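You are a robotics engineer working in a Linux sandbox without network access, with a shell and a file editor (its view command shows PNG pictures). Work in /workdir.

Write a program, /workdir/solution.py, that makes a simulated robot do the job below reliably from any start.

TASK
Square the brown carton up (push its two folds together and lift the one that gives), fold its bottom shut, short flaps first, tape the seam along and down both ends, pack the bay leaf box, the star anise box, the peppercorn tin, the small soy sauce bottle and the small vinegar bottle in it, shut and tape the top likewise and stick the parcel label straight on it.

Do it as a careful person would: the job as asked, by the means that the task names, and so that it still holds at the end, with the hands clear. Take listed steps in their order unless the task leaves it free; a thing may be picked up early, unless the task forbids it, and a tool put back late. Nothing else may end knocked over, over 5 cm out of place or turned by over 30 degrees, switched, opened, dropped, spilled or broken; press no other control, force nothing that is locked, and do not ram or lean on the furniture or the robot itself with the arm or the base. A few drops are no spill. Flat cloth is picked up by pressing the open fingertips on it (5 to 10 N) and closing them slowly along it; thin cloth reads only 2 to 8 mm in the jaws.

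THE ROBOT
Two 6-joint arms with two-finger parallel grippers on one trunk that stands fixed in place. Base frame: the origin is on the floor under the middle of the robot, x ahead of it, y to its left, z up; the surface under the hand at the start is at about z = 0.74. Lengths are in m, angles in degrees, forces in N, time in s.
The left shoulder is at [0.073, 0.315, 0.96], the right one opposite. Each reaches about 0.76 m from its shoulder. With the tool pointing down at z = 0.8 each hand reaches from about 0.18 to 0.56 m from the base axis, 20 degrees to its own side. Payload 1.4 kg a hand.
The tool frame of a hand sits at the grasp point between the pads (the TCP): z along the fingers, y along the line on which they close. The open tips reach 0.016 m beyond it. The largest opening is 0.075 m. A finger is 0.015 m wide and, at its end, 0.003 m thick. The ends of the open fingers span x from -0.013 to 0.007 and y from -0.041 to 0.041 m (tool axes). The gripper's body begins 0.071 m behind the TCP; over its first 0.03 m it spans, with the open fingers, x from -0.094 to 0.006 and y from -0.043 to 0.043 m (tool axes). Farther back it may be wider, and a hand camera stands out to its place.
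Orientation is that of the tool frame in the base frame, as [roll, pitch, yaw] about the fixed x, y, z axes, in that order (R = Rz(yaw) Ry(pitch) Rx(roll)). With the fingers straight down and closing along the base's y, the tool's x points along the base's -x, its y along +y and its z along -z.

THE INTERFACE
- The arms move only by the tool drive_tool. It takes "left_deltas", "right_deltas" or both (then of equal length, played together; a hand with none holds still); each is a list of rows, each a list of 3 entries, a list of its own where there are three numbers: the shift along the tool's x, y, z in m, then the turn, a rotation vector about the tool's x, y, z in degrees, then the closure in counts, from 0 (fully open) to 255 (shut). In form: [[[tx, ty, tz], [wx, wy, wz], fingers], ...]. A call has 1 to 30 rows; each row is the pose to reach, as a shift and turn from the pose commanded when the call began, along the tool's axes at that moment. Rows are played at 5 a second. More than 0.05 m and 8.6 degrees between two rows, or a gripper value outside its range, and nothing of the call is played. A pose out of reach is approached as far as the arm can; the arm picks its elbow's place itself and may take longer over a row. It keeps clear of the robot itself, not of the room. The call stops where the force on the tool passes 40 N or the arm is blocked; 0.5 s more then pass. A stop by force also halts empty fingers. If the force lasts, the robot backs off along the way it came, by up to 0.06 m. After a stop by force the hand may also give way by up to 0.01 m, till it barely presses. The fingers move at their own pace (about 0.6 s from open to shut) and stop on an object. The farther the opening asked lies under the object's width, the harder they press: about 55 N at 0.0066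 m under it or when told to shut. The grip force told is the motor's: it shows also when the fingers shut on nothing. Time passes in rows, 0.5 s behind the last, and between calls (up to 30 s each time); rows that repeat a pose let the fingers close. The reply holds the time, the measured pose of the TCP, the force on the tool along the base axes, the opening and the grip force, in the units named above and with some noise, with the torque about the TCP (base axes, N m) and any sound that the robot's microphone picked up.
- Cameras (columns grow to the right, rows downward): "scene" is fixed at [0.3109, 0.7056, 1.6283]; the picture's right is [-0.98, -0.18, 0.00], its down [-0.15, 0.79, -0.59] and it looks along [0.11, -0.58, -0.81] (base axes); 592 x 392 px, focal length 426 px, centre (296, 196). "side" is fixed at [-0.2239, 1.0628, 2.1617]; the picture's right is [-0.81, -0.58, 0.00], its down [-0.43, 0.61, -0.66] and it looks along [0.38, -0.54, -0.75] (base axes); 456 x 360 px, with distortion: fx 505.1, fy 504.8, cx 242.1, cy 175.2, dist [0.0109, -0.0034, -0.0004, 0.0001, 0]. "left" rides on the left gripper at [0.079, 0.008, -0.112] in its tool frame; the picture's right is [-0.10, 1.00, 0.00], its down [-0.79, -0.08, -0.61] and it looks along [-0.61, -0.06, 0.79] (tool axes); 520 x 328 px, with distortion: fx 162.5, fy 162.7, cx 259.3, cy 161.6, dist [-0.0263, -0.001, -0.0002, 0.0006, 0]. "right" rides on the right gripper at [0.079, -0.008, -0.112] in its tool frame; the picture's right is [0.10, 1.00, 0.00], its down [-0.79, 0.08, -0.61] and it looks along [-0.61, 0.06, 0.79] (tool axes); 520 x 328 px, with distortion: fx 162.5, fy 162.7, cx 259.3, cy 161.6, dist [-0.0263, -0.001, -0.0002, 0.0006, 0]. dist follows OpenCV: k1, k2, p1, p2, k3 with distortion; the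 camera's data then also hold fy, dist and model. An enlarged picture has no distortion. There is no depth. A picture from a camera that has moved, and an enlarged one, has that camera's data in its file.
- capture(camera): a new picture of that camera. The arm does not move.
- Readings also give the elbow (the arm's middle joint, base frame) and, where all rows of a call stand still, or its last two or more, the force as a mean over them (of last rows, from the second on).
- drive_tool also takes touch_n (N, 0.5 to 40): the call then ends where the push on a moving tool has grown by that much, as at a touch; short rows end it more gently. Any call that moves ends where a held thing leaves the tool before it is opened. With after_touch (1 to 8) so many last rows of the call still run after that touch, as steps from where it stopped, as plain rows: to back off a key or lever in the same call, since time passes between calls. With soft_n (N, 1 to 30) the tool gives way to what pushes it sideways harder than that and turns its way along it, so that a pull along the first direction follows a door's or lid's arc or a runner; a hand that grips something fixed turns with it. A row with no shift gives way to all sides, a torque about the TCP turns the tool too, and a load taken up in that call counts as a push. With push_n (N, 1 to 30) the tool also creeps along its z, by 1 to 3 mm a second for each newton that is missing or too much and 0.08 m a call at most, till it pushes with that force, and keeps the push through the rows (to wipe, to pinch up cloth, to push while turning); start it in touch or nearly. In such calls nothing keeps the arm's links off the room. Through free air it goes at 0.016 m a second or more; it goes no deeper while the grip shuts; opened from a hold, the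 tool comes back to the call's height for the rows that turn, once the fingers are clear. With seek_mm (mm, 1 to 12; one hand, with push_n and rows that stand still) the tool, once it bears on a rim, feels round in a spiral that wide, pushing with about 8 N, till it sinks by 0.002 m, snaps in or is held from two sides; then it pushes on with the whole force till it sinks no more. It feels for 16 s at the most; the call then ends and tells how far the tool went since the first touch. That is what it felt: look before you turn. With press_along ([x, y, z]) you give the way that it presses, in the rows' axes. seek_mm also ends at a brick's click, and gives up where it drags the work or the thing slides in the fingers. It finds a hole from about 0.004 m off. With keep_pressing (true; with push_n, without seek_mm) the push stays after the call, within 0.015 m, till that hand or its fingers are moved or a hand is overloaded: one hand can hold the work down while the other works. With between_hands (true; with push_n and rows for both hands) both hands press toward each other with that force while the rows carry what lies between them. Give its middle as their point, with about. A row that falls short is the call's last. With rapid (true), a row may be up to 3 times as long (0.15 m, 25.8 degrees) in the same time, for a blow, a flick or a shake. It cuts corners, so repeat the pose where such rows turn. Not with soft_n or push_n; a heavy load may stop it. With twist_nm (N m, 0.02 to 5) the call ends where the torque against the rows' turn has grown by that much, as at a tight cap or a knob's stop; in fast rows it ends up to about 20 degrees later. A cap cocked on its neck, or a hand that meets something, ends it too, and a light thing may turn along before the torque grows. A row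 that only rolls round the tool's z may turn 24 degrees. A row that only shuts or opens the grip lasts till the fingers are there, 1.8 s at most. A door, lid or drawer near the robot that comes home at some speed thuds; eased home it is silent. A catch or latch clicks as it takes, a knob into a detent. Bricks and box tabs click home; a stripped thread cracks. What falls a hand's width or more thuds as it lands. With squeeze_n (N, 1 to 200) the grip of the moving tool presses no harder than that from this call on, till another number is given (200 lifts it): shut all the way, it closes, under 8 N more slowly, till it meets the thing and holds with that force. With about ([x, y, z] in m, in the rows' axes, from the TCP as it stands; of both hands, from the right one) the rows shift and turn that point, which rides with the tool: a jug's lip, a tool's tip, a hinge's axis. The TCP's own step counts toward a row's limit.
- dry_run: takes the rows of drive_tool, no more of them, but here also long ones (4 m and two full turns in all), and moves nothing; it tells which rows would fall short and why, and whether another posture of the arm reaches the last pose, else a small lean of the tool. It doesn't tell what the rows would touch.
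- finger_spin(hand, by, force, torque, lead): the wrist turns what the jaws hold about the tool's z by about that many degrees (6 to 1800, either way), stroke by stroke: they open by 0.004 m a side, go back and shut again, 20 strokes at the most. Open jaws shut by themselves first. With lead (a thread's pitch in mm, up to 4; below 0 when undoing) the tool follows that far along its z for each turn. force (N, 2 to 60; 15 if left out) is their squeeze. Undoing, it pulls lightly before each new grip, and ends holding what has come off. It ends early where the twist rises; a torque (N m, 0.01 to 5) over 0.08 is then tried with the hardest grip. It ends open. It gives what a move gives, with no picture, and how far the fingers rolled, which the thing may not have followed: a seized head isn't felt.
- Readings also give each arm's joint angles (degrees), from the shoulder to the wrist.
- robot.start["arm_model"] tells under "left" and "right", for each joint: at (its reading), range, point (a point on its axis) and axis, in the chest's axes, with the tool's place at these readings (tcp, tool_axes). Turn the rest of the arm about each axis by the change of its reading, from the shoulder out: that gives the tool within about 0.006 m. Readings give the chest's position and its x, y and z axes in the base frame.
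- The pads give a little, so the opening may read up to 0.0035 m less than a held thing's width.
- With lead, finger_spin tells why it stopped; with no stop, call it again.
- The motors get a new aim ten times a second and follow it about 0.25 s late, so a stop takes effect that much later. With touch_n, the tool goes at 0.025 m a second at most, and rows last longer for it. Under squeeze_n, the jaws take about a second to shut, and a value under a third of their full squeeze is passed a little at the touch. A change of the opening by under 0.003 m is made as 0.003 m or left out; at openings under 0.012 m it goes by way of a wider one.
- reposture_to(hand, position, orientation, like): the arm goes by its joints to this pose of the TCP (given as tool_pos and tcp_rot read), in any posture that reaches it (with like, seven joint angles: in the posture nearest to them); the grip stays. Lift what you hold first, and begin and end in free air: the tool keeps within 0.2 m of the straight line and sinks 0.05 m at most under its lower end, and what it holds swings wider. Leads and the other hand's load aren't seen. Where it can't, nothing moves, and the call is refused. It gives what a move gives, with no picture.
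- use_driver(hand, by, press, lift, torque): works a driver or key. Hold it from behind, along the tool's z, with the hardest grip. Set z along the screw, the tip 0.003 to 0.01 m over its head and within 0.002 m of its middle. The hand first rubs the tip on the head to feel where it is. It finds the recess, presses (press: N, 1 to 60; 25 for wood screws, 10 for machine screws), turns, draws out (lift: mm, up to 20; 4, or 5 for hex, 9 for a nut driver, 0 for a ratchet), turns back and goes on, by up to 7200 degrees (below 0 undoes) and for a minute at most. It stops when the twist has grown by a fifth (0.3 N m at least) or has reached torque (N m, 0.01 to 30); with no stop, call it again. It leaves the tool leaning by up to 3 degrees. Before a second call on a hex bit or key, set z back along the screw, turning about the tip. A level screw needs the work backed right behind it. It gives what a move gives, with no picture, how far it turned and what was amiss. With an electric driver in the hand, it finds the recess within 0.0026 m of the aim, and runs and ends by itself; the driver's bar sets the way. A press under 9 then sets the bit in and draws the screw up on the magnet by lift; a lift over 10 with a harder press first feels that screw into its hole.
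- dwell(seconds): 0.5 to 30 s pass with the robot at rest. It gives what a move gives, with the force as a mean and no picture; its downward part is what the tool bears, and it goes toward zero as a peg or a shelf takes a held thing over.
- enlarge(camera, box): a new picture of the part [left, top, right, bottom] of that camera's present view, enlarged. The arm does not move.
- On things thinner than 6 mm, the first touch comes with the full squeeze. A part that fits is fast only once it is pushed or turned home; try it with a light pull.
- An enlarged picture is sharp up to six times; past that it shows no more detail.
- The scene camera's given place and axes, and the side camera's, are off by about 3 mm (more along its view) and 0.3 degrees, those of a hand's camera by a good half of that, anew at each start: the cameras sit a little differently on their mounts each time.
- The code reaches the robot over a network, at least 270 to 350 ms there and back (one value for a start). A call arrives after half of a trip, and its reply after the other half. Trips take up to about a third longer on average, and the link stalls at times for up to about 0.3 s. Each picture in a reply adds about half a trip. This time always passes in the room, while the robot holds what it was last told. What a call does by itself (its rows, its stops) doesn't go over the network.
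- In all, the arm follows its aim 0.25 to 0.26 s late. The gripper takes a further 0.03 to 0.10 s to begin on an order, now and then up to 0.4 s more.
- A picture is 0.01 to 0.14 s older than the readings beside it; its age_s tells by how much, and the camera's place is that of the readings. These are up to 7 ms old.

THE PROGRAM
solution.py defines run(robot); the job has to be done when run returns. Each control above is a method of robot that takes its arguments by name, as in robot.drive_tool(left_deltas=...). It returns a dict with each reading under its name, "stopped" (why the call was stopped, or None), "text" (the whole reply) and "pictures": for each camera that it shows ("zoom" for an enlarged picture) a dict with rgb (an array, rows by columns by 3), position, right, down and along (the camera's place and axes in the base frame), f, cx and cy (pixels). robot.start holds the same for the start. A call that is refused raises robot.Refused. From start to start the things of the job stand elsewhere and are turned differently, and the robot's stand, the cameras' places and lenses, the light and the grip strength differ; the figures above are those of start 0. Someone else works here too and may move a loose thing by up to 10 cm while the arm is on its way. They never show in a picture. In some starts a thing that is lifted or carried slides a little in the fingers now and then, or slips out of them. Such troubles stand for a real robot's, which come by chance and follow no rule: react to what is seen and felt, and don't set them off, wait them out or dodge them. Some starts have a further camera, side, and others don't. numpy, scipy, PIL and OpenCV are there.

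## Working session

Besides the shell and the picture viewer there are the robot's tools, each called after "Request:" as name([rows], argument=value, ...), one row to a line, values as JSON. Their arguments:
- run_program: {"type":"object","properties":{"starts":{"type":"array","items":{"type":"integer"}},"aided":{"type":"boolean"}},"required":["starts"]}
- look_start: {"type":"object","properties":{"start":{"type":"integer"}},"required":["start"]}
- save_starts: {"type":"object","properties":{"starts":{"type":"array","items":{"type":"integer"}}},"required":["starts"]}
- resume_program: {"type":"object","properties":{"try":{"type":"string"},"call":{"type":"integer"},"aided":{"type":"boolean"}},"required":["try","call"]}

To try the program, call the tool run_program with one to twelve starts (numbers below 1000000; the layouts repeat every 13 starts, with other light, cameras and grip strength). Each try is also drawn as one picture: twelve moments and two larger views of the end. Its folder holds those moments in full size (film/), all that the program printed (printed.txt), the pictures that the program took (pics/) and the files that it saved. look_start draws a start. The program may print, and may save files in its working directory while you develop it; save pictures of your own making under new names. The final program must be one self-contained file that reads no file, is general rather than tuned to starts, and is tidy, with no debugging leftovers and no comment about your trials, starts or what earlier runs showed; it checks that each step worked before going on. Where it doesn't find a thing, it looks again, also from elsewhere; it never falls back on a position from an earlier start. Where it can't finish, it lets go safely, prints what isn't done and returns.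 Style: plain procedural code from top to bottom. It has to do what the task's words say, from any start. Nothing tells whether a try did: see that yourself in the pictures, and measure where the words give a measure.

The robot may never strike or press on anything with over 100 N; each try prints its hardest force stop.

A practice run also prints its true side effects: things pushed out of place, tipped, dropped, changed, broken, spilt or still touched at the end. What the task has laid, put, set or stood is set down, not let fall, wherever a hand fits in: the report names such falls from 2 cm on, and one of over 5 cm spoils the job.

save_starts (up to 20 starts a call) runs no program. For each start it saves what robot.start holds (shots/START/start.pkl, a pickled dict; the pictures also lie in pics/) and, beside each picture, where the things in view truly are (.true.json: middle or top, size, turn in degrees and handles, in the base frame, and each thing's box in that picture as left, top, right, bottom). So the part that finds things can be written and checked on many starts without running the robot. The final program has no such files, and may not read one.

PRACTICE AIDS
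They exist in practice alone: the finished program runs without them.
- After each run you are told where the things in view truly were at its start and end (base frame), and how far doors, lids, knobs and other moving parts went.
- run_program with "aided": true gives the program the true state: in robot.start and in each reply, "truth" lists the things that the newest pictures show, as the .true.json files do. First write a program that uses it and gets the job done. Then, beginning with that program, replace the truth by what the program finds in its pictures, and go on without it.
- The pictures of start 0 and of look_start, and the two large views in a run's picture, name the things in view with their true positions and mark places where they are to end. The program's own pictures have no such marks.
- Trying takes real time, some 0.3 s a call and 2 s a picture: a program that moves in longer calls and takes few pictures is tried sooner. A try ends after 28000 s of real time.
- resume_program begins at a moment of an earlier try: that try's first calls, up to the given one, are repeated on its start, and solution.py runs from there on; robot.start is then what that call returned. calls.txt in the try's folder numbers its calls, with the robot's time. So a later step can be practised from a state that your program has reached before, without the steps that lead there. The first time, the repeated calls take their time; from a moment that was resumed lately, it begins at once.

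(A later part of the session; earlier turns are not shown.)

```bash
cd /workdir && cat new/k_tape.py new/n_label.py
```

```text
# ---------------------------------------------------------------- taping a seam

TAPE_DOWN = 0.058
GUN_WAY = [(-END - 0.035, TOP - TAPE_DOWN, 86), (-END - ROLLER_RADIUS, TOP + 0.02, 86), (0.0, TOP + ROLLER_RADIUS, 75),
           (0.07, TOP + ROLLER_RADIUS, 40), (END + ROLLER_RADIUS, TOP, 40), (END + ROLLER_RADIUS, TOP - TAPE_DOWN, 64), (END + ROLLER_RADIUS, TOP - TAPE_DOWN, 40)]
STEADIES = np.array([tip_at([x, y, TOP], leaning(way, tilt, roll)) for x in (0.035, 0.048, 0.06) for y in (0.05, 0.01, -0.03) for way in (-120, -150)
                     for tilt in (38, 48) for roll in range(-180, 180, 30)])


def on_roof(above):
    """The left hand, in the carton's frame, with a fingertip on each long flap."""
    return tip_at([0, 0.08, TOP + above], aim([0, -sin(47), -cos(47)], X))


def gun_outline(B, *stop):
    T = B @ rolling(*stop) @ WORKING
    return np.vstack([outline("right", T), carried(B @ rolling(*stop), GUN_BALLS)])


def steadying(B):
    """The left hand's pose for holding the carton down beside the seam while the gun is at its left end, and the room it has."""
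    balls = np.vstack([gun_outline(B, *stop) for stop in GUN_WAY[3:]])
    blocks = room("carton", "gun") + carton_blocks(B, SHUT, SHUT)
    score = np.min([ease("left", T, blocks, balls) for T in (B @ STEADIES, moved(B @ STEADIES, 0.04 * UP))], 0)
    k = (np.minimum(score, 0.65) + 0.2 * score + STEADIES[:, :2, 3] @ [-8, 2]).argmax()
    return STEADIES[k], score[k]


def taping_place(height):
    load = carried(inv(WORKING), GUN_BALLS)
    needs = [("right", rolling(*stop) @ WORKING, 0.022, load) for stop in GUN_WAY[::-1]]
    needs += [("left", T, 0.045, None) for T in (on_roof(0), on_roof(0.09), backed(corner_grip("near", 46, S["slant"]), 0.038))]
    needs += [(hand, pose(PIVOT + 0.035 * SIDE[hand] * X) @ nips(hand)[0][::2], WIDE, None) for hand in HANDS]

    def between_hands(B):
        first = ease("left", B @ on_roof(0)[None], (), np.vstack([gun_outline(B, *stop) for stop in GUN_WAY[:3]]), 0.045)[0]
        log("     ", B[:2, 3], round(yaw_of(B)), first.round(2), steadying(B)[1].round(2)) if S.get("verbose") else None  #dbg
        return min(first, steadying(B)[1])

    return best_place(needs, height, np.arange(35, 71, 5), between_hands, leftmost=0.0)[0]


def press_roof():
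    """Presses both long flaps shut with the left hand, and keeps them so."""
    for _ in range(4):
        travel("left", S["things"]["carton"] @ on_roof(0.095), room(), WIDE)
        stayed = find_carton(["left"])
        distance, angle = apart(S["things"]["carton"], S["taping place"])
        if S["upper"] != SHUT and (distance > 0.025 or angle > 9):
            drag("near", pinch_long_flap("near"), S["taping place"])
        elif stayed:
            break
    B = S["things"]["carton"]
    go("left", B @ on_roof(0.065), step=0.015)
    for above, force, S["opening"]["left"] in ((0.055, 0, WIDE), (0.04, 2, WIDE), (0.03, 7, 0.065), (0.02, 10, 0.05), (0.01, 12, 0.04), (0, 15, 0.034), (0, 15, 0.034)):
        miss = servo({"left": effort(B @ on_roof(above), -force * UP, free=UP * (above == 0))})["left"]
    log("  roof", mm(miss), truth_line("roof"))  #dbg
    if abs(miss[2]) > 0.012:
        raise Trouble("the long flaps do not lie flat")
    expect(B, SHUT, S["lower"])


def roll_to(y, z, slope, way, force):
    """Takes the gun's roller to y and z over the seam, pushing along a way; returns the y and z where it has got to."""
    B = S["things"]["carton"]
    G, way = B @ rolling(y, z, slope), B[:3, :3] @ way
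    T = G @ WORKING
    moment = np.cross(apply(G, ROLLER) - T[:3, 3], force * way)
    S["trim"]["right"] = S["trim"]["right"] - way * (way @ S["trim"]["right"])
    miss = servo({"right": effort(T, force * way, moment, way, apply(inv(WORKING), ROLLER))}, 0.012)["right"] @ B[:3, :3]
    log("  roll", mm([y, z]), round(slope), round(force, 1), "at", mm(miss + [0, y, z]), "trim", mm(S["trim"]["right"] @ B[:3, :3]), true_roller(), said())  #dbg
    if np.linalg.norm(miss) > 0.075:
        raise Trouble("the tape gun has lost the carton")
    return np.array([y, z]) + miss[1:]


def working_grip():
    if gun_room(S["things"]["gun"], WORKING[None])[0] < 0.15:
        park_gun()
    return WORKING


def lay_strip():
    """Lays one strip of tape up the carton's right end, along the seam and down its left end."""
    take_gun(working_grip)
    press_roof()
    B, low, rim, level = S["things"]["carton"], TOP - TAPE_DOWN, END + ROLLER_RADIUS, TOP + ROLLER_RADIUS
    travel("right", B @ rolling(*GUN_WAY[0]) @ WORKING, room())
    for y in (-rim - 0.02, -rim - 0.008):
        roll_to(y, low, 86, NONE, 0)
    record_gun("start")  #dbg
    for force in (2, 5, 5):
        wall = roll_to(-rim, low, 86, Y, force)[0]
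    for z in np.linspace(low, TOP - 0.002, 7)[1:]:
        roll_to(wall, z, 86, Y, np.interp(z, [TOP - 0.03, TOP], [5, 3]))
    for y, above, force in ((0, 0.016, 0), (0.012, 0.014, 0), (0.024, 0.01, 0), (0.024, 0, 2.5), (0.024, 0, 5)):
        roll_to(wall + y, level + above, 86, -UP * (force > 0), force)
    record_gun("corner")  #dbg
    for y in np.linspace(wall + 0.024, 0.0, 7)[1:]:
        roll_to(y, level, np.interp(y, [-0.1, -0.03], [86, 75]), -UP, 5)
    record_gun("half")  #dbg
    go("left", here("left"), backed(here("left"), 0.1), step=0.015)
    travel("left", rest_pose("left"), room(), 0.0)
    for y in np.linspace(0.0, 0.07, 5)[1:]:
        top = roll_to(y, level, np.interp(y, [0, 0.07], [75, 40]), -UP, 5)[1]
    hold = B @ steadying(B)[0]
    travel("left", moved(hold, 0.04 * UP), room())
    for above, force in ((0.015, 0), (0, 6), (0, 16)):
        servo({"left": effort(moved(hold, above * UP), -force * UP, free=UP * (above == 0))})
    for y in np.arange(0.085, END, 0.008):
        roll_to(y, top, 40, -UP, 3.5)
    for y, z in ((END + 0.004, top + 0.003), (rim + 0.02, top), (rim + 0.02, top - 0.024), (rim + 0.008, top - 0.024)):
        reached = roll_to(y, z, 40, NONE, 0)
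    if reached[1] > top - 0.012:
        raise Trouble("the tape gun does not get over the carton's edge")
    wall = roll_to(rim, z, 40, -Y, 2.5)[0]
    record_gun("edge")  #dbg
    for z in np.linspace(z, top - level + low, 6):
        wall = max(roll_to(wall, z, 40, -Y, 5.5)[0], rim - 0.025)
    for slope in (48, 56, 64):
        roll_to(wall, z, slope, -Y, 4.5)
    roll_to(wall + 0.02, z, 50, NONE, 0)
    go("left", here("left"), backed(here("left"), 0.08), step=0.015)
    rest("left")
    go("right", B @ rolling(wall + 0.03, TOP + 0.07, 50) @ WORKING, step=0.015)
    lay_gun(S["held"]["right"]["place"])


def tape_seam():
    lay_strip()
    B = S["things"]["carton"]
    travel("right", lookout("right", apply(B, [0, -END, 0.03]), -B[:3, 1]), room())
    find_carton()
    pictures = glance(S["things"]["carton"][:3, 3])
    for picture in pictures: keep("taped", picture["rgb"])  #dbg
    if S["upper"] != SHUT or bare_spots(pictures) > 1:
        raise Trouble("the tape does not lie all along the seam")


# ---------------------------------------------------------------- the label

LABEL_BALLS = np.array([[x, y, -0.02 - y / 3, 0.02] for x in (-0.025, 0.025) for y in (-0.03, 0, 0.03)])
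DABS = np.array([tip_at(NONE, leaning(way, tilt, roll)) for way in (0, 90, 180, 270) for tilt in (10, 20, 30) for roll in ((90, -90) if way % 180 else (0, 180))])


def label_spot(turn):
    """The label's place in the carton's frame: in the middle of the near flap, along the seam."""
    return placed(-0.038, 0, TOP, turn)


def label_grip(skew, flip, tilt):
    """The tool's pose, in the label's frame, for pinching its free end."""
    return tip_at([0.025 * sin(skew), -0.045 - 0.004 * sin(skew) ** 2, 0], leaning(90 + skew, 90 - tilt, 90 * flip))


def label_options():
    """Ways to pinch the label on its feeder and to lay it, as (skew, flip, tilt, turn), with the room for each pinch."""
    options = np.array(list(itertools.product(range(-90, 91, 15), (1, -1), (8, 16, 24, 32, 40), (0, 180))))
    T = S["things"]["label"] @ np.array([label_grip(*option[:3]) for option in options])
    return options, np.min([ease("right", one, room("label"), (), 0.03) for one in (T, backed(T, 0.05), moved(T, 0.06 * UP))], 0)


def laying(option, height=0.0):
    return moved(label_spot(option[3]) @ label_grip(*option[:2], 26), (height + 0.004) * UP)


def drawn_out(T, out, up):
    return moved(T, up * UP - out * unit(T[:3, 2] * (X + Y)))


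def laying_ways(options):
    """The tool's poses, in the carton's frame, for laying the label, for coming to it and for leaving it."""
    return [np.array([drawn_out(laying(option), out, up) for option in options]) for out, up in ((0, 0), (0, 0.07), (0.04, 0.04))]


def label_flaws(options):
    return np.abs(options[:, 0]) / 500 + np.maximum(options[:, 2] - 20, 0) / 100


def sliding(B, then):
    return [B @ pose(PIVOT)] + line(B @ pose(PIVOT), then @ pose(PIVOT), 0.02, 5.0)


def labelling_place(B, nip_choice):
    """A place off the gun's home where the right hand can lay the label on the carton."""
    options, score = label_options()
    score = np.minimum(score, 0.7) - label_flaws(options)
    options = np.unique(options[score > score.max() - 0.1] * [1, 1, 0, 1], axis=0)
    ways = laying_ways(options)
    needs = [("right", T, 0.012, None) for T in ways]
    needs += [(hand, pose(PIVOT + 0.035 * SIDE[hand] * X) @ nip_choice[hand][0], WIDE, None) for hand in HANDS]

    def further(then):
        laid = np.min([ease("right", then @ T, room("carton"), (), 0.012) for T in ways], 0).max()
        return min(*[score.max() for score in nip_scores(nip_choice, sliding(B, then)).values()], laid, 0.75) - np.dot(apart(B, then), [0.25, 0.0008])

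    return best_place(needs, ON_BOTTOM, np.arange(0, 141, 10), further, 0.025, avoid=[block(S["gun's home"], [-0.19, -0.08, -0.03], [0.16, 0.07, 0.1])])[0]


def shift_carton():
    then = S["things"]["carton"] = carry(labelling_place, sliding)
    rest(*HANDS)
    find_carton()
    log("  shifted", truth_line("shifted"))  #dbg
    distance, angle = apart(S["things"]["carton"], then)
    if distance > 0.03 or angle > 15:
        raise Trouble("the carton has not come along")


def label_on(T, least=0.25):
    """The label's pose if the half away from its free end lies flat near the pose T, else None."""
    found, score = find(glance(T[:3, 3], 0.12), HALF_LABEL_PROBES, T[2, 3], T[:2, 3] - 0.04, T[:2, 3] + 0.04, yaw_of(T) + np.arange(-24, 25, 6), 0.008)
    log("  label on", mm((inv(T) @ found)[:2, 3]), round(yaw_of(inv(T) @ found), 1), round(score, 2), true_miss("label", found))  #dbg
    return found if score > least else None


def take_label():
    """Pinches the label's free end and peels it off the feeder; returns how it is pinched."""
    S["things"].setdefault("label", S["things"]["feeder"])
    for _ in range(5):
        options, score = label_options()
        for T in laying_ways(options):
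            score = np.minimum(score, ease("right", S["things"]["carton"] @ T, room("carton"), (), 0.012))
        k = (np.minimum(score, 0.7) - label_flaws(options)).argmax()
        grip = label_grip(*options[k, :3])
        log("  label grip", options[k], score[k].round(2))  #dbg
        travel("right", backed(S["things"]["label"] @ grip, 0.055), room(), 0.03)
        stayed = look_again("label", ["right"])
        L = S["things"]["feeder"] = S["things"]["label"]
        if not stayed:
            continue
        go("right", backed(L @ grip, 0.035), step=0.012)
        settle("right", backed(L @ grip, 0.035), 3)
        go("right", told("right") @ pose([0, 0, 0.035]), step=0.01)
        settle("right", L @ grip, 3)
        jaws("right", 0.0, squeeze_n=40)
        go("right", *[moved(told("right"), up * UP - back * L[:3, 1]) for up, back in ((0.02, 0.008), (0.09, 0.02))], step=0.008)
        S["load"]["right"] = carried(inv(grip), LABEL_BALLS)
        travel("right", S["things"]["carton"] @ laying(options[k], 0.085), room("label"))
        if label_on(L, 0.45) is None:
            S["things"].pop("label")
            return options[k]
        S["load"]["right"] = None
    raise Trouble("the label could not be taken")


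def lay_label(option):
    """Lowers the label on its spot, shifts it there until it lies straight, and draws the fingers from under it."""
    if not find_carton():
        travel("right", S["things"]["carton"] @ laying(option, 0.085), room())
    B = held = S["things"]["carton"]
    spot = S["label spot"] = label_spot(option[3])
    for height in (0.085, 0.06, 0.04, 0.025, 0.012, 0.004, 0.0):
        servo({"right": effort(B @ laying(option, height))})
    for _ in range(4):
        lies = label_on(B @ spot)
        if lies is None:
            raise Trouble("the label is not on the carton")
        distance, angle = apart(lies, B @ spot)
        if distance < 0.006 and angle < 3.5:
            break
        held = B @ spot @ inv(lies) @ held
        for height in (0.015, 0.015, 0.004, 0.0):
            servo({"right": effort(held @ laying(option, height))})
    jaws("right", 0.012)
    S["load"]["right"] = None
    go("right", drawn_out(told("right"), 0.028, 0), drawn_out(told("right"), 0.04, 0.04), step=0.006)


def press_label():
    """Presses the label on with the fingertips, from its middle outward; rubbing would drag the carton."""
    L = S["things"]["carton"] @ S["label spot"]
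    corners = [L @ pose([x, y, z]) @ DABS for x in (-0.026, 0.026) for y in (-0.05, 0.05) for z in (0, 0.05)]
    score = np.array([np.min([ease(hand, T, room("carton")) for T in corners], 0) for hand in HANDS])
    h, k = np.unravel_index(score.argmax(), score.shape)
    hand, dab = HANDS[h], DABS[k]
    log("  dab", hand, k, score[h, k].round(2))  #dbg
    rest(OTHER[hand])
    travel(hand, L @ pose(0.045 * UP) @ dab, room(), 0.0)
    for x in (0, 0.026, -0.026):
        for y in (0, 0.016, 0.033, 0.049, -0.016, -0.033, -0.049):
            over, down = L @ pose([x, y, 0.01]) @ dab, L @ pose([x, y, 0]) @ dab
            servo({hand: effort(over)}, 0.02)
            play({hand: [moved(T, S["trim"][hand]) for T in [down] + [pushing(hand, down, -7 * UP)] * 3 + [over]]})
    go(hand, moved(told(hand), 0.04 * UP))
    rest(hand)
    find_carton()
    lies = label_on(S["things"]["carton"] @ S["label spot"])
    shot("labelled", "scene", radius=0.14)  #dbg
    if lies is None or apart(lies, S["things"]["carton"] @ S["label spot"])[1] > 8:
        raise Trouble("the label does not lie straight on the carton")
```

```bash
cd /workdir && cat new/i_open.py new/l_turn.py
```

```text
# ---------------------------------------------------------------- squaring the carton up and standing it up

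FOLD_AXES = {"left": aim([0.25, -0.25, -1], [0, 1, -0.25]), "right": aim([0.3, 0.65, -1], [0, 1, 0.65])}
OUTSIDE = {"left": 0.132, "right": -0.287}


def beside_fold(hand, y, z):
    return S["things"]["carton"] @ tip_at([S["on fold"], y, z], FOLD_AXES[hand])


def room_at_folds(shift, x):
    """The room that the hands have at the folds, at x along them, if the flat carton is shifted to the right."""
    C, blocks = S["things"]["carton"], room("carton")[1:]
    return min(0.7, *[ease(hand, C @ tip_at([x, y - shift, 0], FOLD_AXES[hand])[None], blocks, spare=0.03, touch=0)[0] for hand, y in OUTSIDE.items()])


def draw_aside(shift):
    """Presses the right fingertips on the flat carton and draws it to the right."""
    S["on fold"] = 0.0
    travel("right", beside_fold("right", -0.19, 0.045), room(), 0.0)
    if look_again("carton"):
        C = S["things"]["carton"]
        for y, z, force in [(0, 0.02, 0), (0, 0.006, 3)] + [(y, 0.006, 6) for y in np.linspace(0, shift, 5)] + [(shift, 0.045, 0)]:
            miss = servo({"right": effort(beside_fold("right", -0.19 - y, z), -force * (UP + 0.4 * (y > 0) * C[:3, 1]), free=UP * (force > 0))})
            log("  draw", mm(y), force, mm(miss["right"]))  #dbg
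        S["things"]["carton"] = C @ pose(-shift * Y)
        look_again("carton")


def come_to_folds():
    """Takes the shut fingertips to just over the table beside both folds; the carton is first drawn off things that stand too near."""
    options = list(itertools.product(np.arange(0, 0.11, 0.01), (-0.02, 0.0, 0.02, 0.035, -0.035)))
    for _ in range(6):
        shift, S["on fold"] = max(options, key=lambda option: room_at_folds(*option) - option[0] - 0.35 * (option[0] > 0))
        log("  folds", shift, S["on fold"], round(room_at_folds(shift, S["on fold"]), 2))  #dbg
        if shift:
            draw_aside(shift)
            continue
        for hand in ("right", "left"):
            travel(hand, beside_fold(hand, OUTSIDE[hand], 0.045), room(), 0.0)
        if look_again("carton"):
            return
    raise Trouble("the hands do not get to the carton's folds")


def feel_table():
    """Rests the fingertips on the table beside both folds, and puts the arms' measure right by it; returns how high the tips read."""
    come_to_folds()
    for z in (-0.012, -0.022, -0.032):
        together({hand: [beside_fold(hand, OUTSIDE[hand], z)] for hand in HANDS}, 0.008)
        if all(tip_of(hand)[2] > TABLE + z + 0.008 for hand in HANDS):
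            break
    together({hand: [beside_fold(hand, OUTSIDE[hand], tip_of(hand)[2] - TABLE - 0.006)] for hand in HANDS}, 0.008)
    log("  touched", z, *[mm(tip_height(here(hand)) - TABLE) for hand in HANDS])  #dbg
    solve_flaws(*S["survey"], [(hand, read_pose(hand), TABLE) for hand in HANDS])
    S["told"] = {hand: truly(hand, S["sent"][hand]) for hand in HANDS}
    pictures = [dict(picture, T=camera_pose(picture)) for picture in S["last seen in"]]
    S["things"]["carton"] = search("carton", pictures, S["things"]["carton"][:3, 3], 0.02)[0]
    return {hand: tip_of(hand)[2] - TABLE for hand in HANDS}


def keep_heights(heights, shifts=dict.fromkeys(HANDS, NONE), tries=1):
    """Shifts the hands and brings their fingertips to these heights above the table."""
    for _ in range(tries):
        misses = {hand: TABLE + heights[hand] - tip_of(hand)[2] for hand in HANDS}
        if tries > 1 and max(map(abs, misses.values())) < 0.0005:
            break
        together({hand: [moved(told(hand), shifts[hand] + misses[hand] * UP)] for hand in HANDS}, 0.005)


def fold_arc(R, angle):
    """The right tool, which met the flat carton's fold at R, where that fold is when the walls have opened by an angle."""
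    C = S["things"]["carton"]
    shift = 0.15 * (1 - cos(angle)) * C[:3, 1] + (0.15 * sin(angle) - 0.017 * angle / 90) * UP
    return pose(R[:3, 3] + shift, rot(C[:3, 0], 0.3 * min(angle, 70)) @ R[:3, :3])


def break_fold(ground, height, force):
    """Pushes the folds together, the right one at a height, and lifts that one; tells how it went and where both tools met the folds."""
    across, heights = S["things"]["carton"][:3, 1], {"left": ground["left"] - 0.0005, "right": ground["right"] + height}
    together({"left": [beside_fold("left", 0.128, heights["left"])], "right": [beside_fold("right", -0.28, heights["right"])]}, 0.008)
    keep_heights(heights, tries=6)
    for _ in range(4):
        keep_heights(heights, {"left": -0.006 * across, "right": 0.008 * across})
    keep_heights(heights, tries=5)
    L, R = here("left"), here("right")

    def span():
        return np.linalg.norm(tip_of("left") - tip_of("right"))

    def squeeze(angle, push):
        together({"left": [pushing("left", L, -0.85 * push * across - 2 * UP)], "right": [pushing("right", fold_arc(R, angle), push * (across - 0.05 * UP))]}, 0.008)
        log("  squeeze", angle, push, mm(tip_of("right") - apply(R, TIP)), mm(tip_of("left") - apply(L, TIP)), "span", mm(span()), truth_line())  #dbg

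    log("  at folds", *[mm(apply(inv(S["things"]["carton"]), tip_of(hand))) for hand in HANDS], "want", mm(heights["right"]), "span", mm(span()))  #dbg
    squeeze(0, 7)
    flat = span()
    outcome = "over" if flat < 0.354 else None
    for angle, push in ((7, 12), (10, force), (22, 0.8 * force), (34, 8)):
        if outcome is None:
            squeeze(angle, push)
            outcome = "over" if flat - span() > 0.01 + angle / 2000 else None
    if outcome is None and flat - span() > 0.0065:
        return "open", L, R
    R = moved(R, 0.02 * UP * (outcome == "over"))
    together({"left": [pushing("left", L, -4 * across - 2 * UP)], "right": [pushing("right", R, 3 * across)]}, 0.008)
    together({"left": [L, beside_fold("left", OUTSIDE["left"], 0.02)], "right": [R, beside_fold("right", OUTSIDE["right"], 0.025)]}, 0.008)
    return outcome, L, R


def lean_over(L, R):
    """Opens the walls on and leans them far over the other way, until their creases keep them square.

    The left hand leans out of their way, off the table, where it would stick; the carton slides to the right as far as that hand needs room."""
    C = S["things"]["carton"]
    ahead, across = C[:3, 0], C[:3, 1]
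    way_back = 0.003 * np.arange(11)[:, None] * (across + 1.5 * UP)

    def left(slide, lean, up=0.008):
        return tip_at(apply(L, TIP) - slide * across + up * UP, rot(ahead, -lean) @ L[:3, :3])

    def right(slide, angle):
        return moved(fold_arc(R, angle), -slide * across), max(3, 8 - angle / 20) * rot(ahead, -24) @ across

    blocks = room("carton")[1:]
    slide = max(np.arange(0, 0.13, 0.01), key=lambda s: min(0.7, *ease("left", moved(left(s, 40, 0), way_back), blocks, spare=0.04, touch=0)) - s)
    play({"right": [pushing("right", *right(0, angle)) for angle in np.linspace(37, 56, 7)]})
    steps = [(s, 0) for s in np.linspace(0, slide, math.ceil(slide / 0.025) + 1)] + [(slide, lean) for lean in (13, 27, 40)]
    for s, lean in steps:
        S["trim"]["right"] = NONE
        miss = servo({"left": effort(left(s, lean), -4 * across), "right": effort(*right(s, 56))})
        log("  slide", mm(s), lean, mm(miss["left"]), mm(miss["right"]), truth_line())  #dbg
    servo({"left": effort(left(slide, 40, 0), -4 * across - 3 * UP)})
    play({"right": [pushing("right", *right(slide, angle)) for angle in np.linspace(59, 122, 20)]})
    log("  over", mm(slide), mm(tip_of("right") - apply(right(slide, 122)[0], TIP)), mm(tip_of("left") - apply(left(slide, 40, 0), TIP)), truth_line("over"))  #dbg
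    S["things"]["carton"] = tipped((tip_of("left") - S["on fold"] * ahead - 0.113 * across)[:2], yaw_of(C), 0)
    S["upper"], S["lower"] = dict(OPEN), dict(OPEN)
    for _ in range(4):
        wait(30)
    play({"right": [moved(here("right"), s * (0.08 * UP - 0.1 * across)) for s in np.linspace(0, 1, 12)], "left": list(moved(here("left"), way_back))})


def square_up():
    if not S["upper"]:
        ground, height, force = feel_table(), 0.0085, 18
        for _ in range(12):
            outcome, L, R = break_fold(ground, height, force)
            if outcome == "open":
                break
            height, force = (height - 0.0014, force) if outcome == "over" else (height + 0.0009, 21)
            look_again("carton")
        else:
            raise Trouble("the carton does not open")
        lean_over(L, R)
    find_carton()
    log("  square", truth_line("square"))  #dbg
    if abs(S["shear"]) > 22:
        raise Trouble("the carton does not stay square")


def long_flap_grips(names, slants, deep):
    """Ways to pinch the open carton's long flaps with the hand clear of the other flaps, as arguments for flap_grip."""
    own = hand_balls(0.045)
    options = itertools.product(names, [0], np.arange(-0.06, 0.07, 0.02), slants, (1, -1), [deep])
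    return [option for option in options if (gaps(apply(flap_grip(*option), own[:, :3]), carton_blocks(pose(), OPEN, SHUT, option[:1])) - own[:, 3]).min() > 0.02]


def room_for(B, grips, blocks):
    """The room that each hand has for each of some grips on the carton at B."""
    return np.array([np.minimum(*[ease(hand, T, blocks, (), 0.045) for T in (B @ grips, backed(B @ grips, 0.06))]) for hand in HANDS])


def landings(height, grips):
    """Places from which the standing carton can be slid on, and the room that the hands have there for some grips."""
    W, score, _ = good_places(SLIDING_NEEDS, height, np.arange(-15, 46, 15), 0.04)
    score = np.minimum(score, [between_arms(T) for T in W])
    W = W[score > min(0.7, score.max() - 0.1)]
    return W, np.array([room_for(T, grips, room("carton")) for T in W])


def best_tipping(B, first, W, there, flaws, way_of):
    """The room, the hand, the grip's number and the landing for tipping the carton up from B; way_of gives the tool's poses for a landing and a grip."""
    score, blocks, choices = np.minimum(there, first), room("carton"), []
    flaws = flaws + 0.4 * np.linalg.norm(W[:, :2, 3] - B[:2, 3], axis=1)[:, None, None]
    for w, h, k in zip(*np.unravel_index(np.argsort(flaws - np.minimum(score, 0.8), None)[:60:3], score.shape)):
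        least = min(score[w, h, k], ease(HANDS[h], way_of(W[w], k), blocks).min())
        choices.append((min(least, 0.8) - flaws[w, 0, k], least, HANDS[h], k, W[w]))
    return max(choices, key=lambda choice: choice[0])[1:]


def hooking(B, W, option, tilt, tips):
    """Poses of a tool that comes at the lying carton's highest flap with a tilt, lifts it until the two are in line, and tips the carton up to W."""
    yaw, path = math.degrees(math.atan2(-B[1, 2], -B[0, 2])), []
    for tip in tips:
        pivot, share = B[:2, 3] - B[:2, 2] * (ON_FLAPS * (1 - cos(tip)) + ON_SIDE * sin(tip)), ramp(tip, tilt, 90)
        share = share * share * (3 - 2 * share)
        carton = tipped(pivot + share * (W[:2, 3] - pivot), yaw + share * (yaw_of(W) - yaw), tip, 0.012 * min(1, 5 * share))
        path.append(carton @ flap_grip(*option, max(tilt - tip, 0)))


def stand_up():
    """Hooks the lying carton's highest flap and stands the carton on the flaps of its other end."""
    options = [(option, tilt) for option in long_flap_grips(["far"], range(-60, 61, 15), 0.014) for tilt in (20, 30, 40)]
    flaws = np.array([tilt / 150 + 2 * abs(option[2]) + abs(option[3]) / 400 for option, tilt in options])
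    W, there = landings(ON_FLAPS, np.array([flap_grip(*option) for option, _ in options]))
    for _ in range(5):
        B = S["things"]["carton"]
        first = room_for(B, np.array([flap_grip(*option, tilt) for option, tilt in options]), room("far"))
        score, hand, k, landing = best_tipping(B, first, W, there, flaws, lambda T, k: hooking(B, T, *options[k], (30, 45, 60, 75, 90)))
        option, tilt = options[k]
        log("  stand-up", hand, np.round(option[2:], 2), tilt, mm(landing[:2, 3]), round(yaw_of(landing)), round(score, 2))  #dbg
        rest(OTHER[hand])
        travel(hand, backed(B @ flap_grip(*option, tilt), 0.06), room(), 0.05)
        if find_carton():
            break
    B = S["things"]["carton"]
    settle(hand, backed(B @ flap_grip(*option, tilt), 0.06))
    go(hand, told(hand) @ pose([0, 0, 0.06]), step=0.012)
    log("  at flap", mm(tip_of(hand) - apply(B @ flap_grip(*option, tilt), TIP)), truth_line("at flap"))  #dbg
    for tip in range(10, tilt + 1, 10):
        S["opening"][hand] = 0.012 + 0.04 * sin(tilt - tip) / cos(tilt - tip)
        go(hand, *hooking(B, landing, option, tilt, (tip - 5, tip)), step=0.012)
    jaws(hand, 0.0, squeeze_n=20)
    log("  hooked", width(hand), truth_line("hooked"))  #dbg
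    if not 0.0015 < width(hand) < 0.006:
        raise Trouble("the carton's flap was missed")
    expect(landing, OPEN, OPEN)
    play({hand: list(hooking(B, landing, option, tilt, np.linspace(tilt, 90, 22)[1:]))})
    go(hand, moved(told(hand), -0.014 * UP), step=0.004)
    let_flaps_go([hand], 0.03)
    log("  stood", truth_line("stood"))  #dbg


def stand_on_flaps():
    if not stands():
        stand_up()
        find_carton()
    if not stands():
        raise Trouble("the carton has fallen back")


# ---------------------------------------------------------------- turning the carton over

PIVOT, HEEL = np.array([0.0, 0.078, HALF[2] - 0.018]), np.array([0.0, 0.003 - HALF[1], -ON_FLAPS])
REACH = np.linalg.norm(PIVOT - HEEL)
ON_END = pose([0, 0, END - ON_FLAPS], rot(X, 90))
END_GRIPS = np.array([flap_grip(*option) for option in long_flap_grips(("far", "near"), range(-40, 41, 10), 0.02)])


def nips(hand):
    """Tool poses, in a level frame on the axis that the carton swings about, with a corner of the lower pad on a long wall and the other finger above it."""
    s, poses, corners = SIDE[hand], [], []
    for skew, tilt, roll in itertools.product((-45, -30, -15, 15, 30, 45), (50, 60, 70), (-105, -90, -75, 75, 90, 105)):
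        R = leaning(90 + 90 * s + skew, tilt, roll)
        if WIDE * abs(R[2, 1]) > 0.056 and abs(R[0, 0]) > 0.24:
            corners.append(TIP + [-0.01 * s * np.sign(R[0, 0]), -WIDE / 2 * np.sign(R[2, 1]), 0])
            poses.append(tip_at(s * ON_SIDE * X, R, corners[-1]))
    return np.array(poses), np.array(corners)


def swing(B, then):
    """The way of that level frame, for a carton that stands at B and is to lie on its end where it would stand at then."""
    first, heel = B @ pose(PIVOT), apply(then @ ON_END, HEEL) * (X + Y) + TABLE * UP
    arc = [pose(heel + REACH * (cos(a) * UP - sin(a) * then[:3, 1]), then[:3, :3]) for a in np.linspace(0, math.degrees(math.acos((PIVOT[1] + END - 0.004) / REACH)), 7)]
    top = moved(first, (TABLE + REACH + 0.012 - first[2, 3]) * UP)
    return [first] + line(first, top, 0.02) + line(top, moved(arc[0], 0.012 * UP), 0.03, 8.0) + arc[1:]


def upturned(B):
    return B @ pose(NONE, rot(X, 180))


def tumble(B, W, n):
    """Poses of the carton, just clear of the table, from lying on an end to standing at W."""
    corners = np.array(list(itertools.product([0], [-END, END], [-ON_BOTTOM, ON_FLAPS])))
    path = []
    for s in np.linspace(0, 1, n):
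        R = rot(UP, s * wrap(yaw_of(W) - yaw_of(B))) @ B[:3, :3] @ rot(X, 90 * s)
        path.append(pose([*(B[:2, 3] + s * (W[:2, 3] - B[:2, 3])), TABLE + 0.015 - (corners @ R[2]).min()], R))
    return path


def end_grip(B, W, there):
    """The room, the hand, the number of its grip and the landing for standing the carton up from its end."""
    flaws = 2 * np.abs(END_GRIPS[:, 1, 3]) - 0.2 * np.abs(END_GRIPS[:, 2, 2])
    return best_tipping(B, room_for(B, END_GRIPS, room("carton")), W, there, flaws, lambda T, k: np.array(tumble(B, T, 13)) @ END_GRIPS[k])


def nip_options(B):
    """For each hand the nips that it has room for on the carton standing at B: their poses, their corners and that room."""
    blocks, options = room("carton"), {}
    for hand in HANDS:
        poses, corners = nips(hand)
        score = np.min([ease(hand, B @ pose(PIVOT + shift) @ poses, blocks, (), WIDE) for shift in (0.035 * SIDE[hand] * X, NONE, 0.1 * UP)], 0)
        options[hand] = [v[score > min(0.5, score.max() - 0.1)] for v in (poses, corners, score)]
    return options


def nip_scores(options, way):
    blocks = room("carton")
    return {hand: np.min([first] + [ease(hand, T @ poses, blocks, (), WIDE) for T in way[::-3][:4] + [way[-1] @ pose(0.035 * SIDE[hand] * X)]], 0)
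            for hand, (poses, _, first) in options.items()}


def carry(goal, way_of):
    """Nips the standing carton high up between two pads, takes it along way_of(where it stands, the place that goal chooses) and returns that place."""
    for _ in range(4):
        B = S["things"]["carton"]
        options = nip_options(B)
        then = goal(B, options)
        grips = {hand: [v[score.argmax()] for v in options[hand][:2]] for hand, score in nip_scores(options, way_of(B, then)).items()}
        log("  nip room", [score.max().round(2) for score in nip_scores(options, way_of(B, then)).values()])  #dbg
        for hand, (T, _) in grips.items():
            travel(hand, B @ pose(PIVOT + 0.035 * SIDE[hand] * X + 0.01 * UP) @ T, room(), WIDE)
        if find_carton():
            break
    way = way_of(S["things"]["carton"], then)

    def nip(F, force, off=0.0):
        out = {hand: SIDE[hand] * F[:3, 0] for hand in HANDS}
        misses = servo({hand: effort(moved(F @ T, off * out[hand]), -force * out[hand], np.cross(F[:3, :3] @ T[:3, :3] @ corner, -force * out[hand]), out[hand] * (force > 0), corner)
                        for hand, (T, corner) in grips.items()}, 0.012)
        if max(np.abs(m).max() for m in misses.values()) > 0.012: log("  nip", mm(F[:3, 3]), force, *[mm(m @ F[:3, :3]) for m in misses.values()])  #dbg

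    for force, off in ((0, 0.02), (0, 0.01), (0, 0.006), (3, 0), (8, 0)):
        nip(way[0], force, off)
    for F in way[1:]:
        nip(F, 8)
    for force, off in ((3, 0), (0, 0.01), (0, 0.035)):
        nip(way[-1], force, off)
    return then


def end_place(B, options, W, there):
    """Where the carton that stands at B is best laid on its end."""
    def further(then):
        score, _, _, landing = end_grip(upturned(then @ ON_END), W, there)
        fuss = np.add(apart(B, then), apart(then, landing)) @ [0.25, 0.0008]
        return min(*[score.max() for score in nip_scores(options, swing(B, then)).values()], score, 0.75) - fuss

    needs, places = [(hand, inv(B) @ swing(B, B)[-1] @ options[hand][0], WIDE, None) for hand in HANDS], []
    for hand, score in zip(HANDS, there.max(0)):
        ends = backed(upturned(ON_END) @ END_GRIPS[score > min(0.7, score.max() - 0.05)][::3], 0.06)
        places.append(best_place([(hand, ends, 0.045, None)] + needs, ON_FLAPS, np.arange(30, 131, 10), further, 0.025))
    log("  end place", round(max(place[1] for place in places), 2))  #dbg
    return max(places, key=lambda place: place[1])[0]


def lay_on_end(W, there):
    """Lifts the carton so that it swings between the two pads, and lowers it onto its right end."""
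    then = carry(lambda B, options: end_place(B, options, W, there), swing)
    S["things"]["carton"] = then
    expect(upturned(then @ ON_END), OPEN, SHUT)
    find_carton()
    if stands():
        raise Trouble("the carton has not swung onto its end")


def stand_from_end(W, there):
    """Pinches a long flap of the carton that lies on its end, and stands it on its bottom."""
    score, hand, k, landing = end_grip(S["things"]["carton"], W, there)
    log("  end grip", hand, round(score, 2), mm(END_GRIPS[k, :3, 3]), END_GRIPS[k, :3, 2], mm(landing[:2, 3]), round(yaw_of(landing)))  #dbg
    rest(OTHER[hand])
    pinch({hand: END_GRIPS[k]}, 55)
    way = tumble(S["things"]["carton"], landing, 25)
    expect(landing, OPEN, SHUT)
    play({hand: [T @ END_GRIPS[k] for T in way]})
    go(hand, moved(landing @ END_GRIPS[k], -0.003 * UP), step=0.004)
    let_flaps_go([hand], 0.03)
    find_carton()
    log("  stood", truth_line("stood"))  #dbg
    if not stands():
        raise Trouble("the carton has fallen back")


def turn_over():
    W, there = landings(ON_BOTTOM, END_GRIPS)
    if S["upper"] == SHUT:
        lay_on_end(W, there)
    if not stands():
        stand_from_end(W, there)
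    slide_to(packing_place())
    let_flaps_go(HANDS, 0.03)
```

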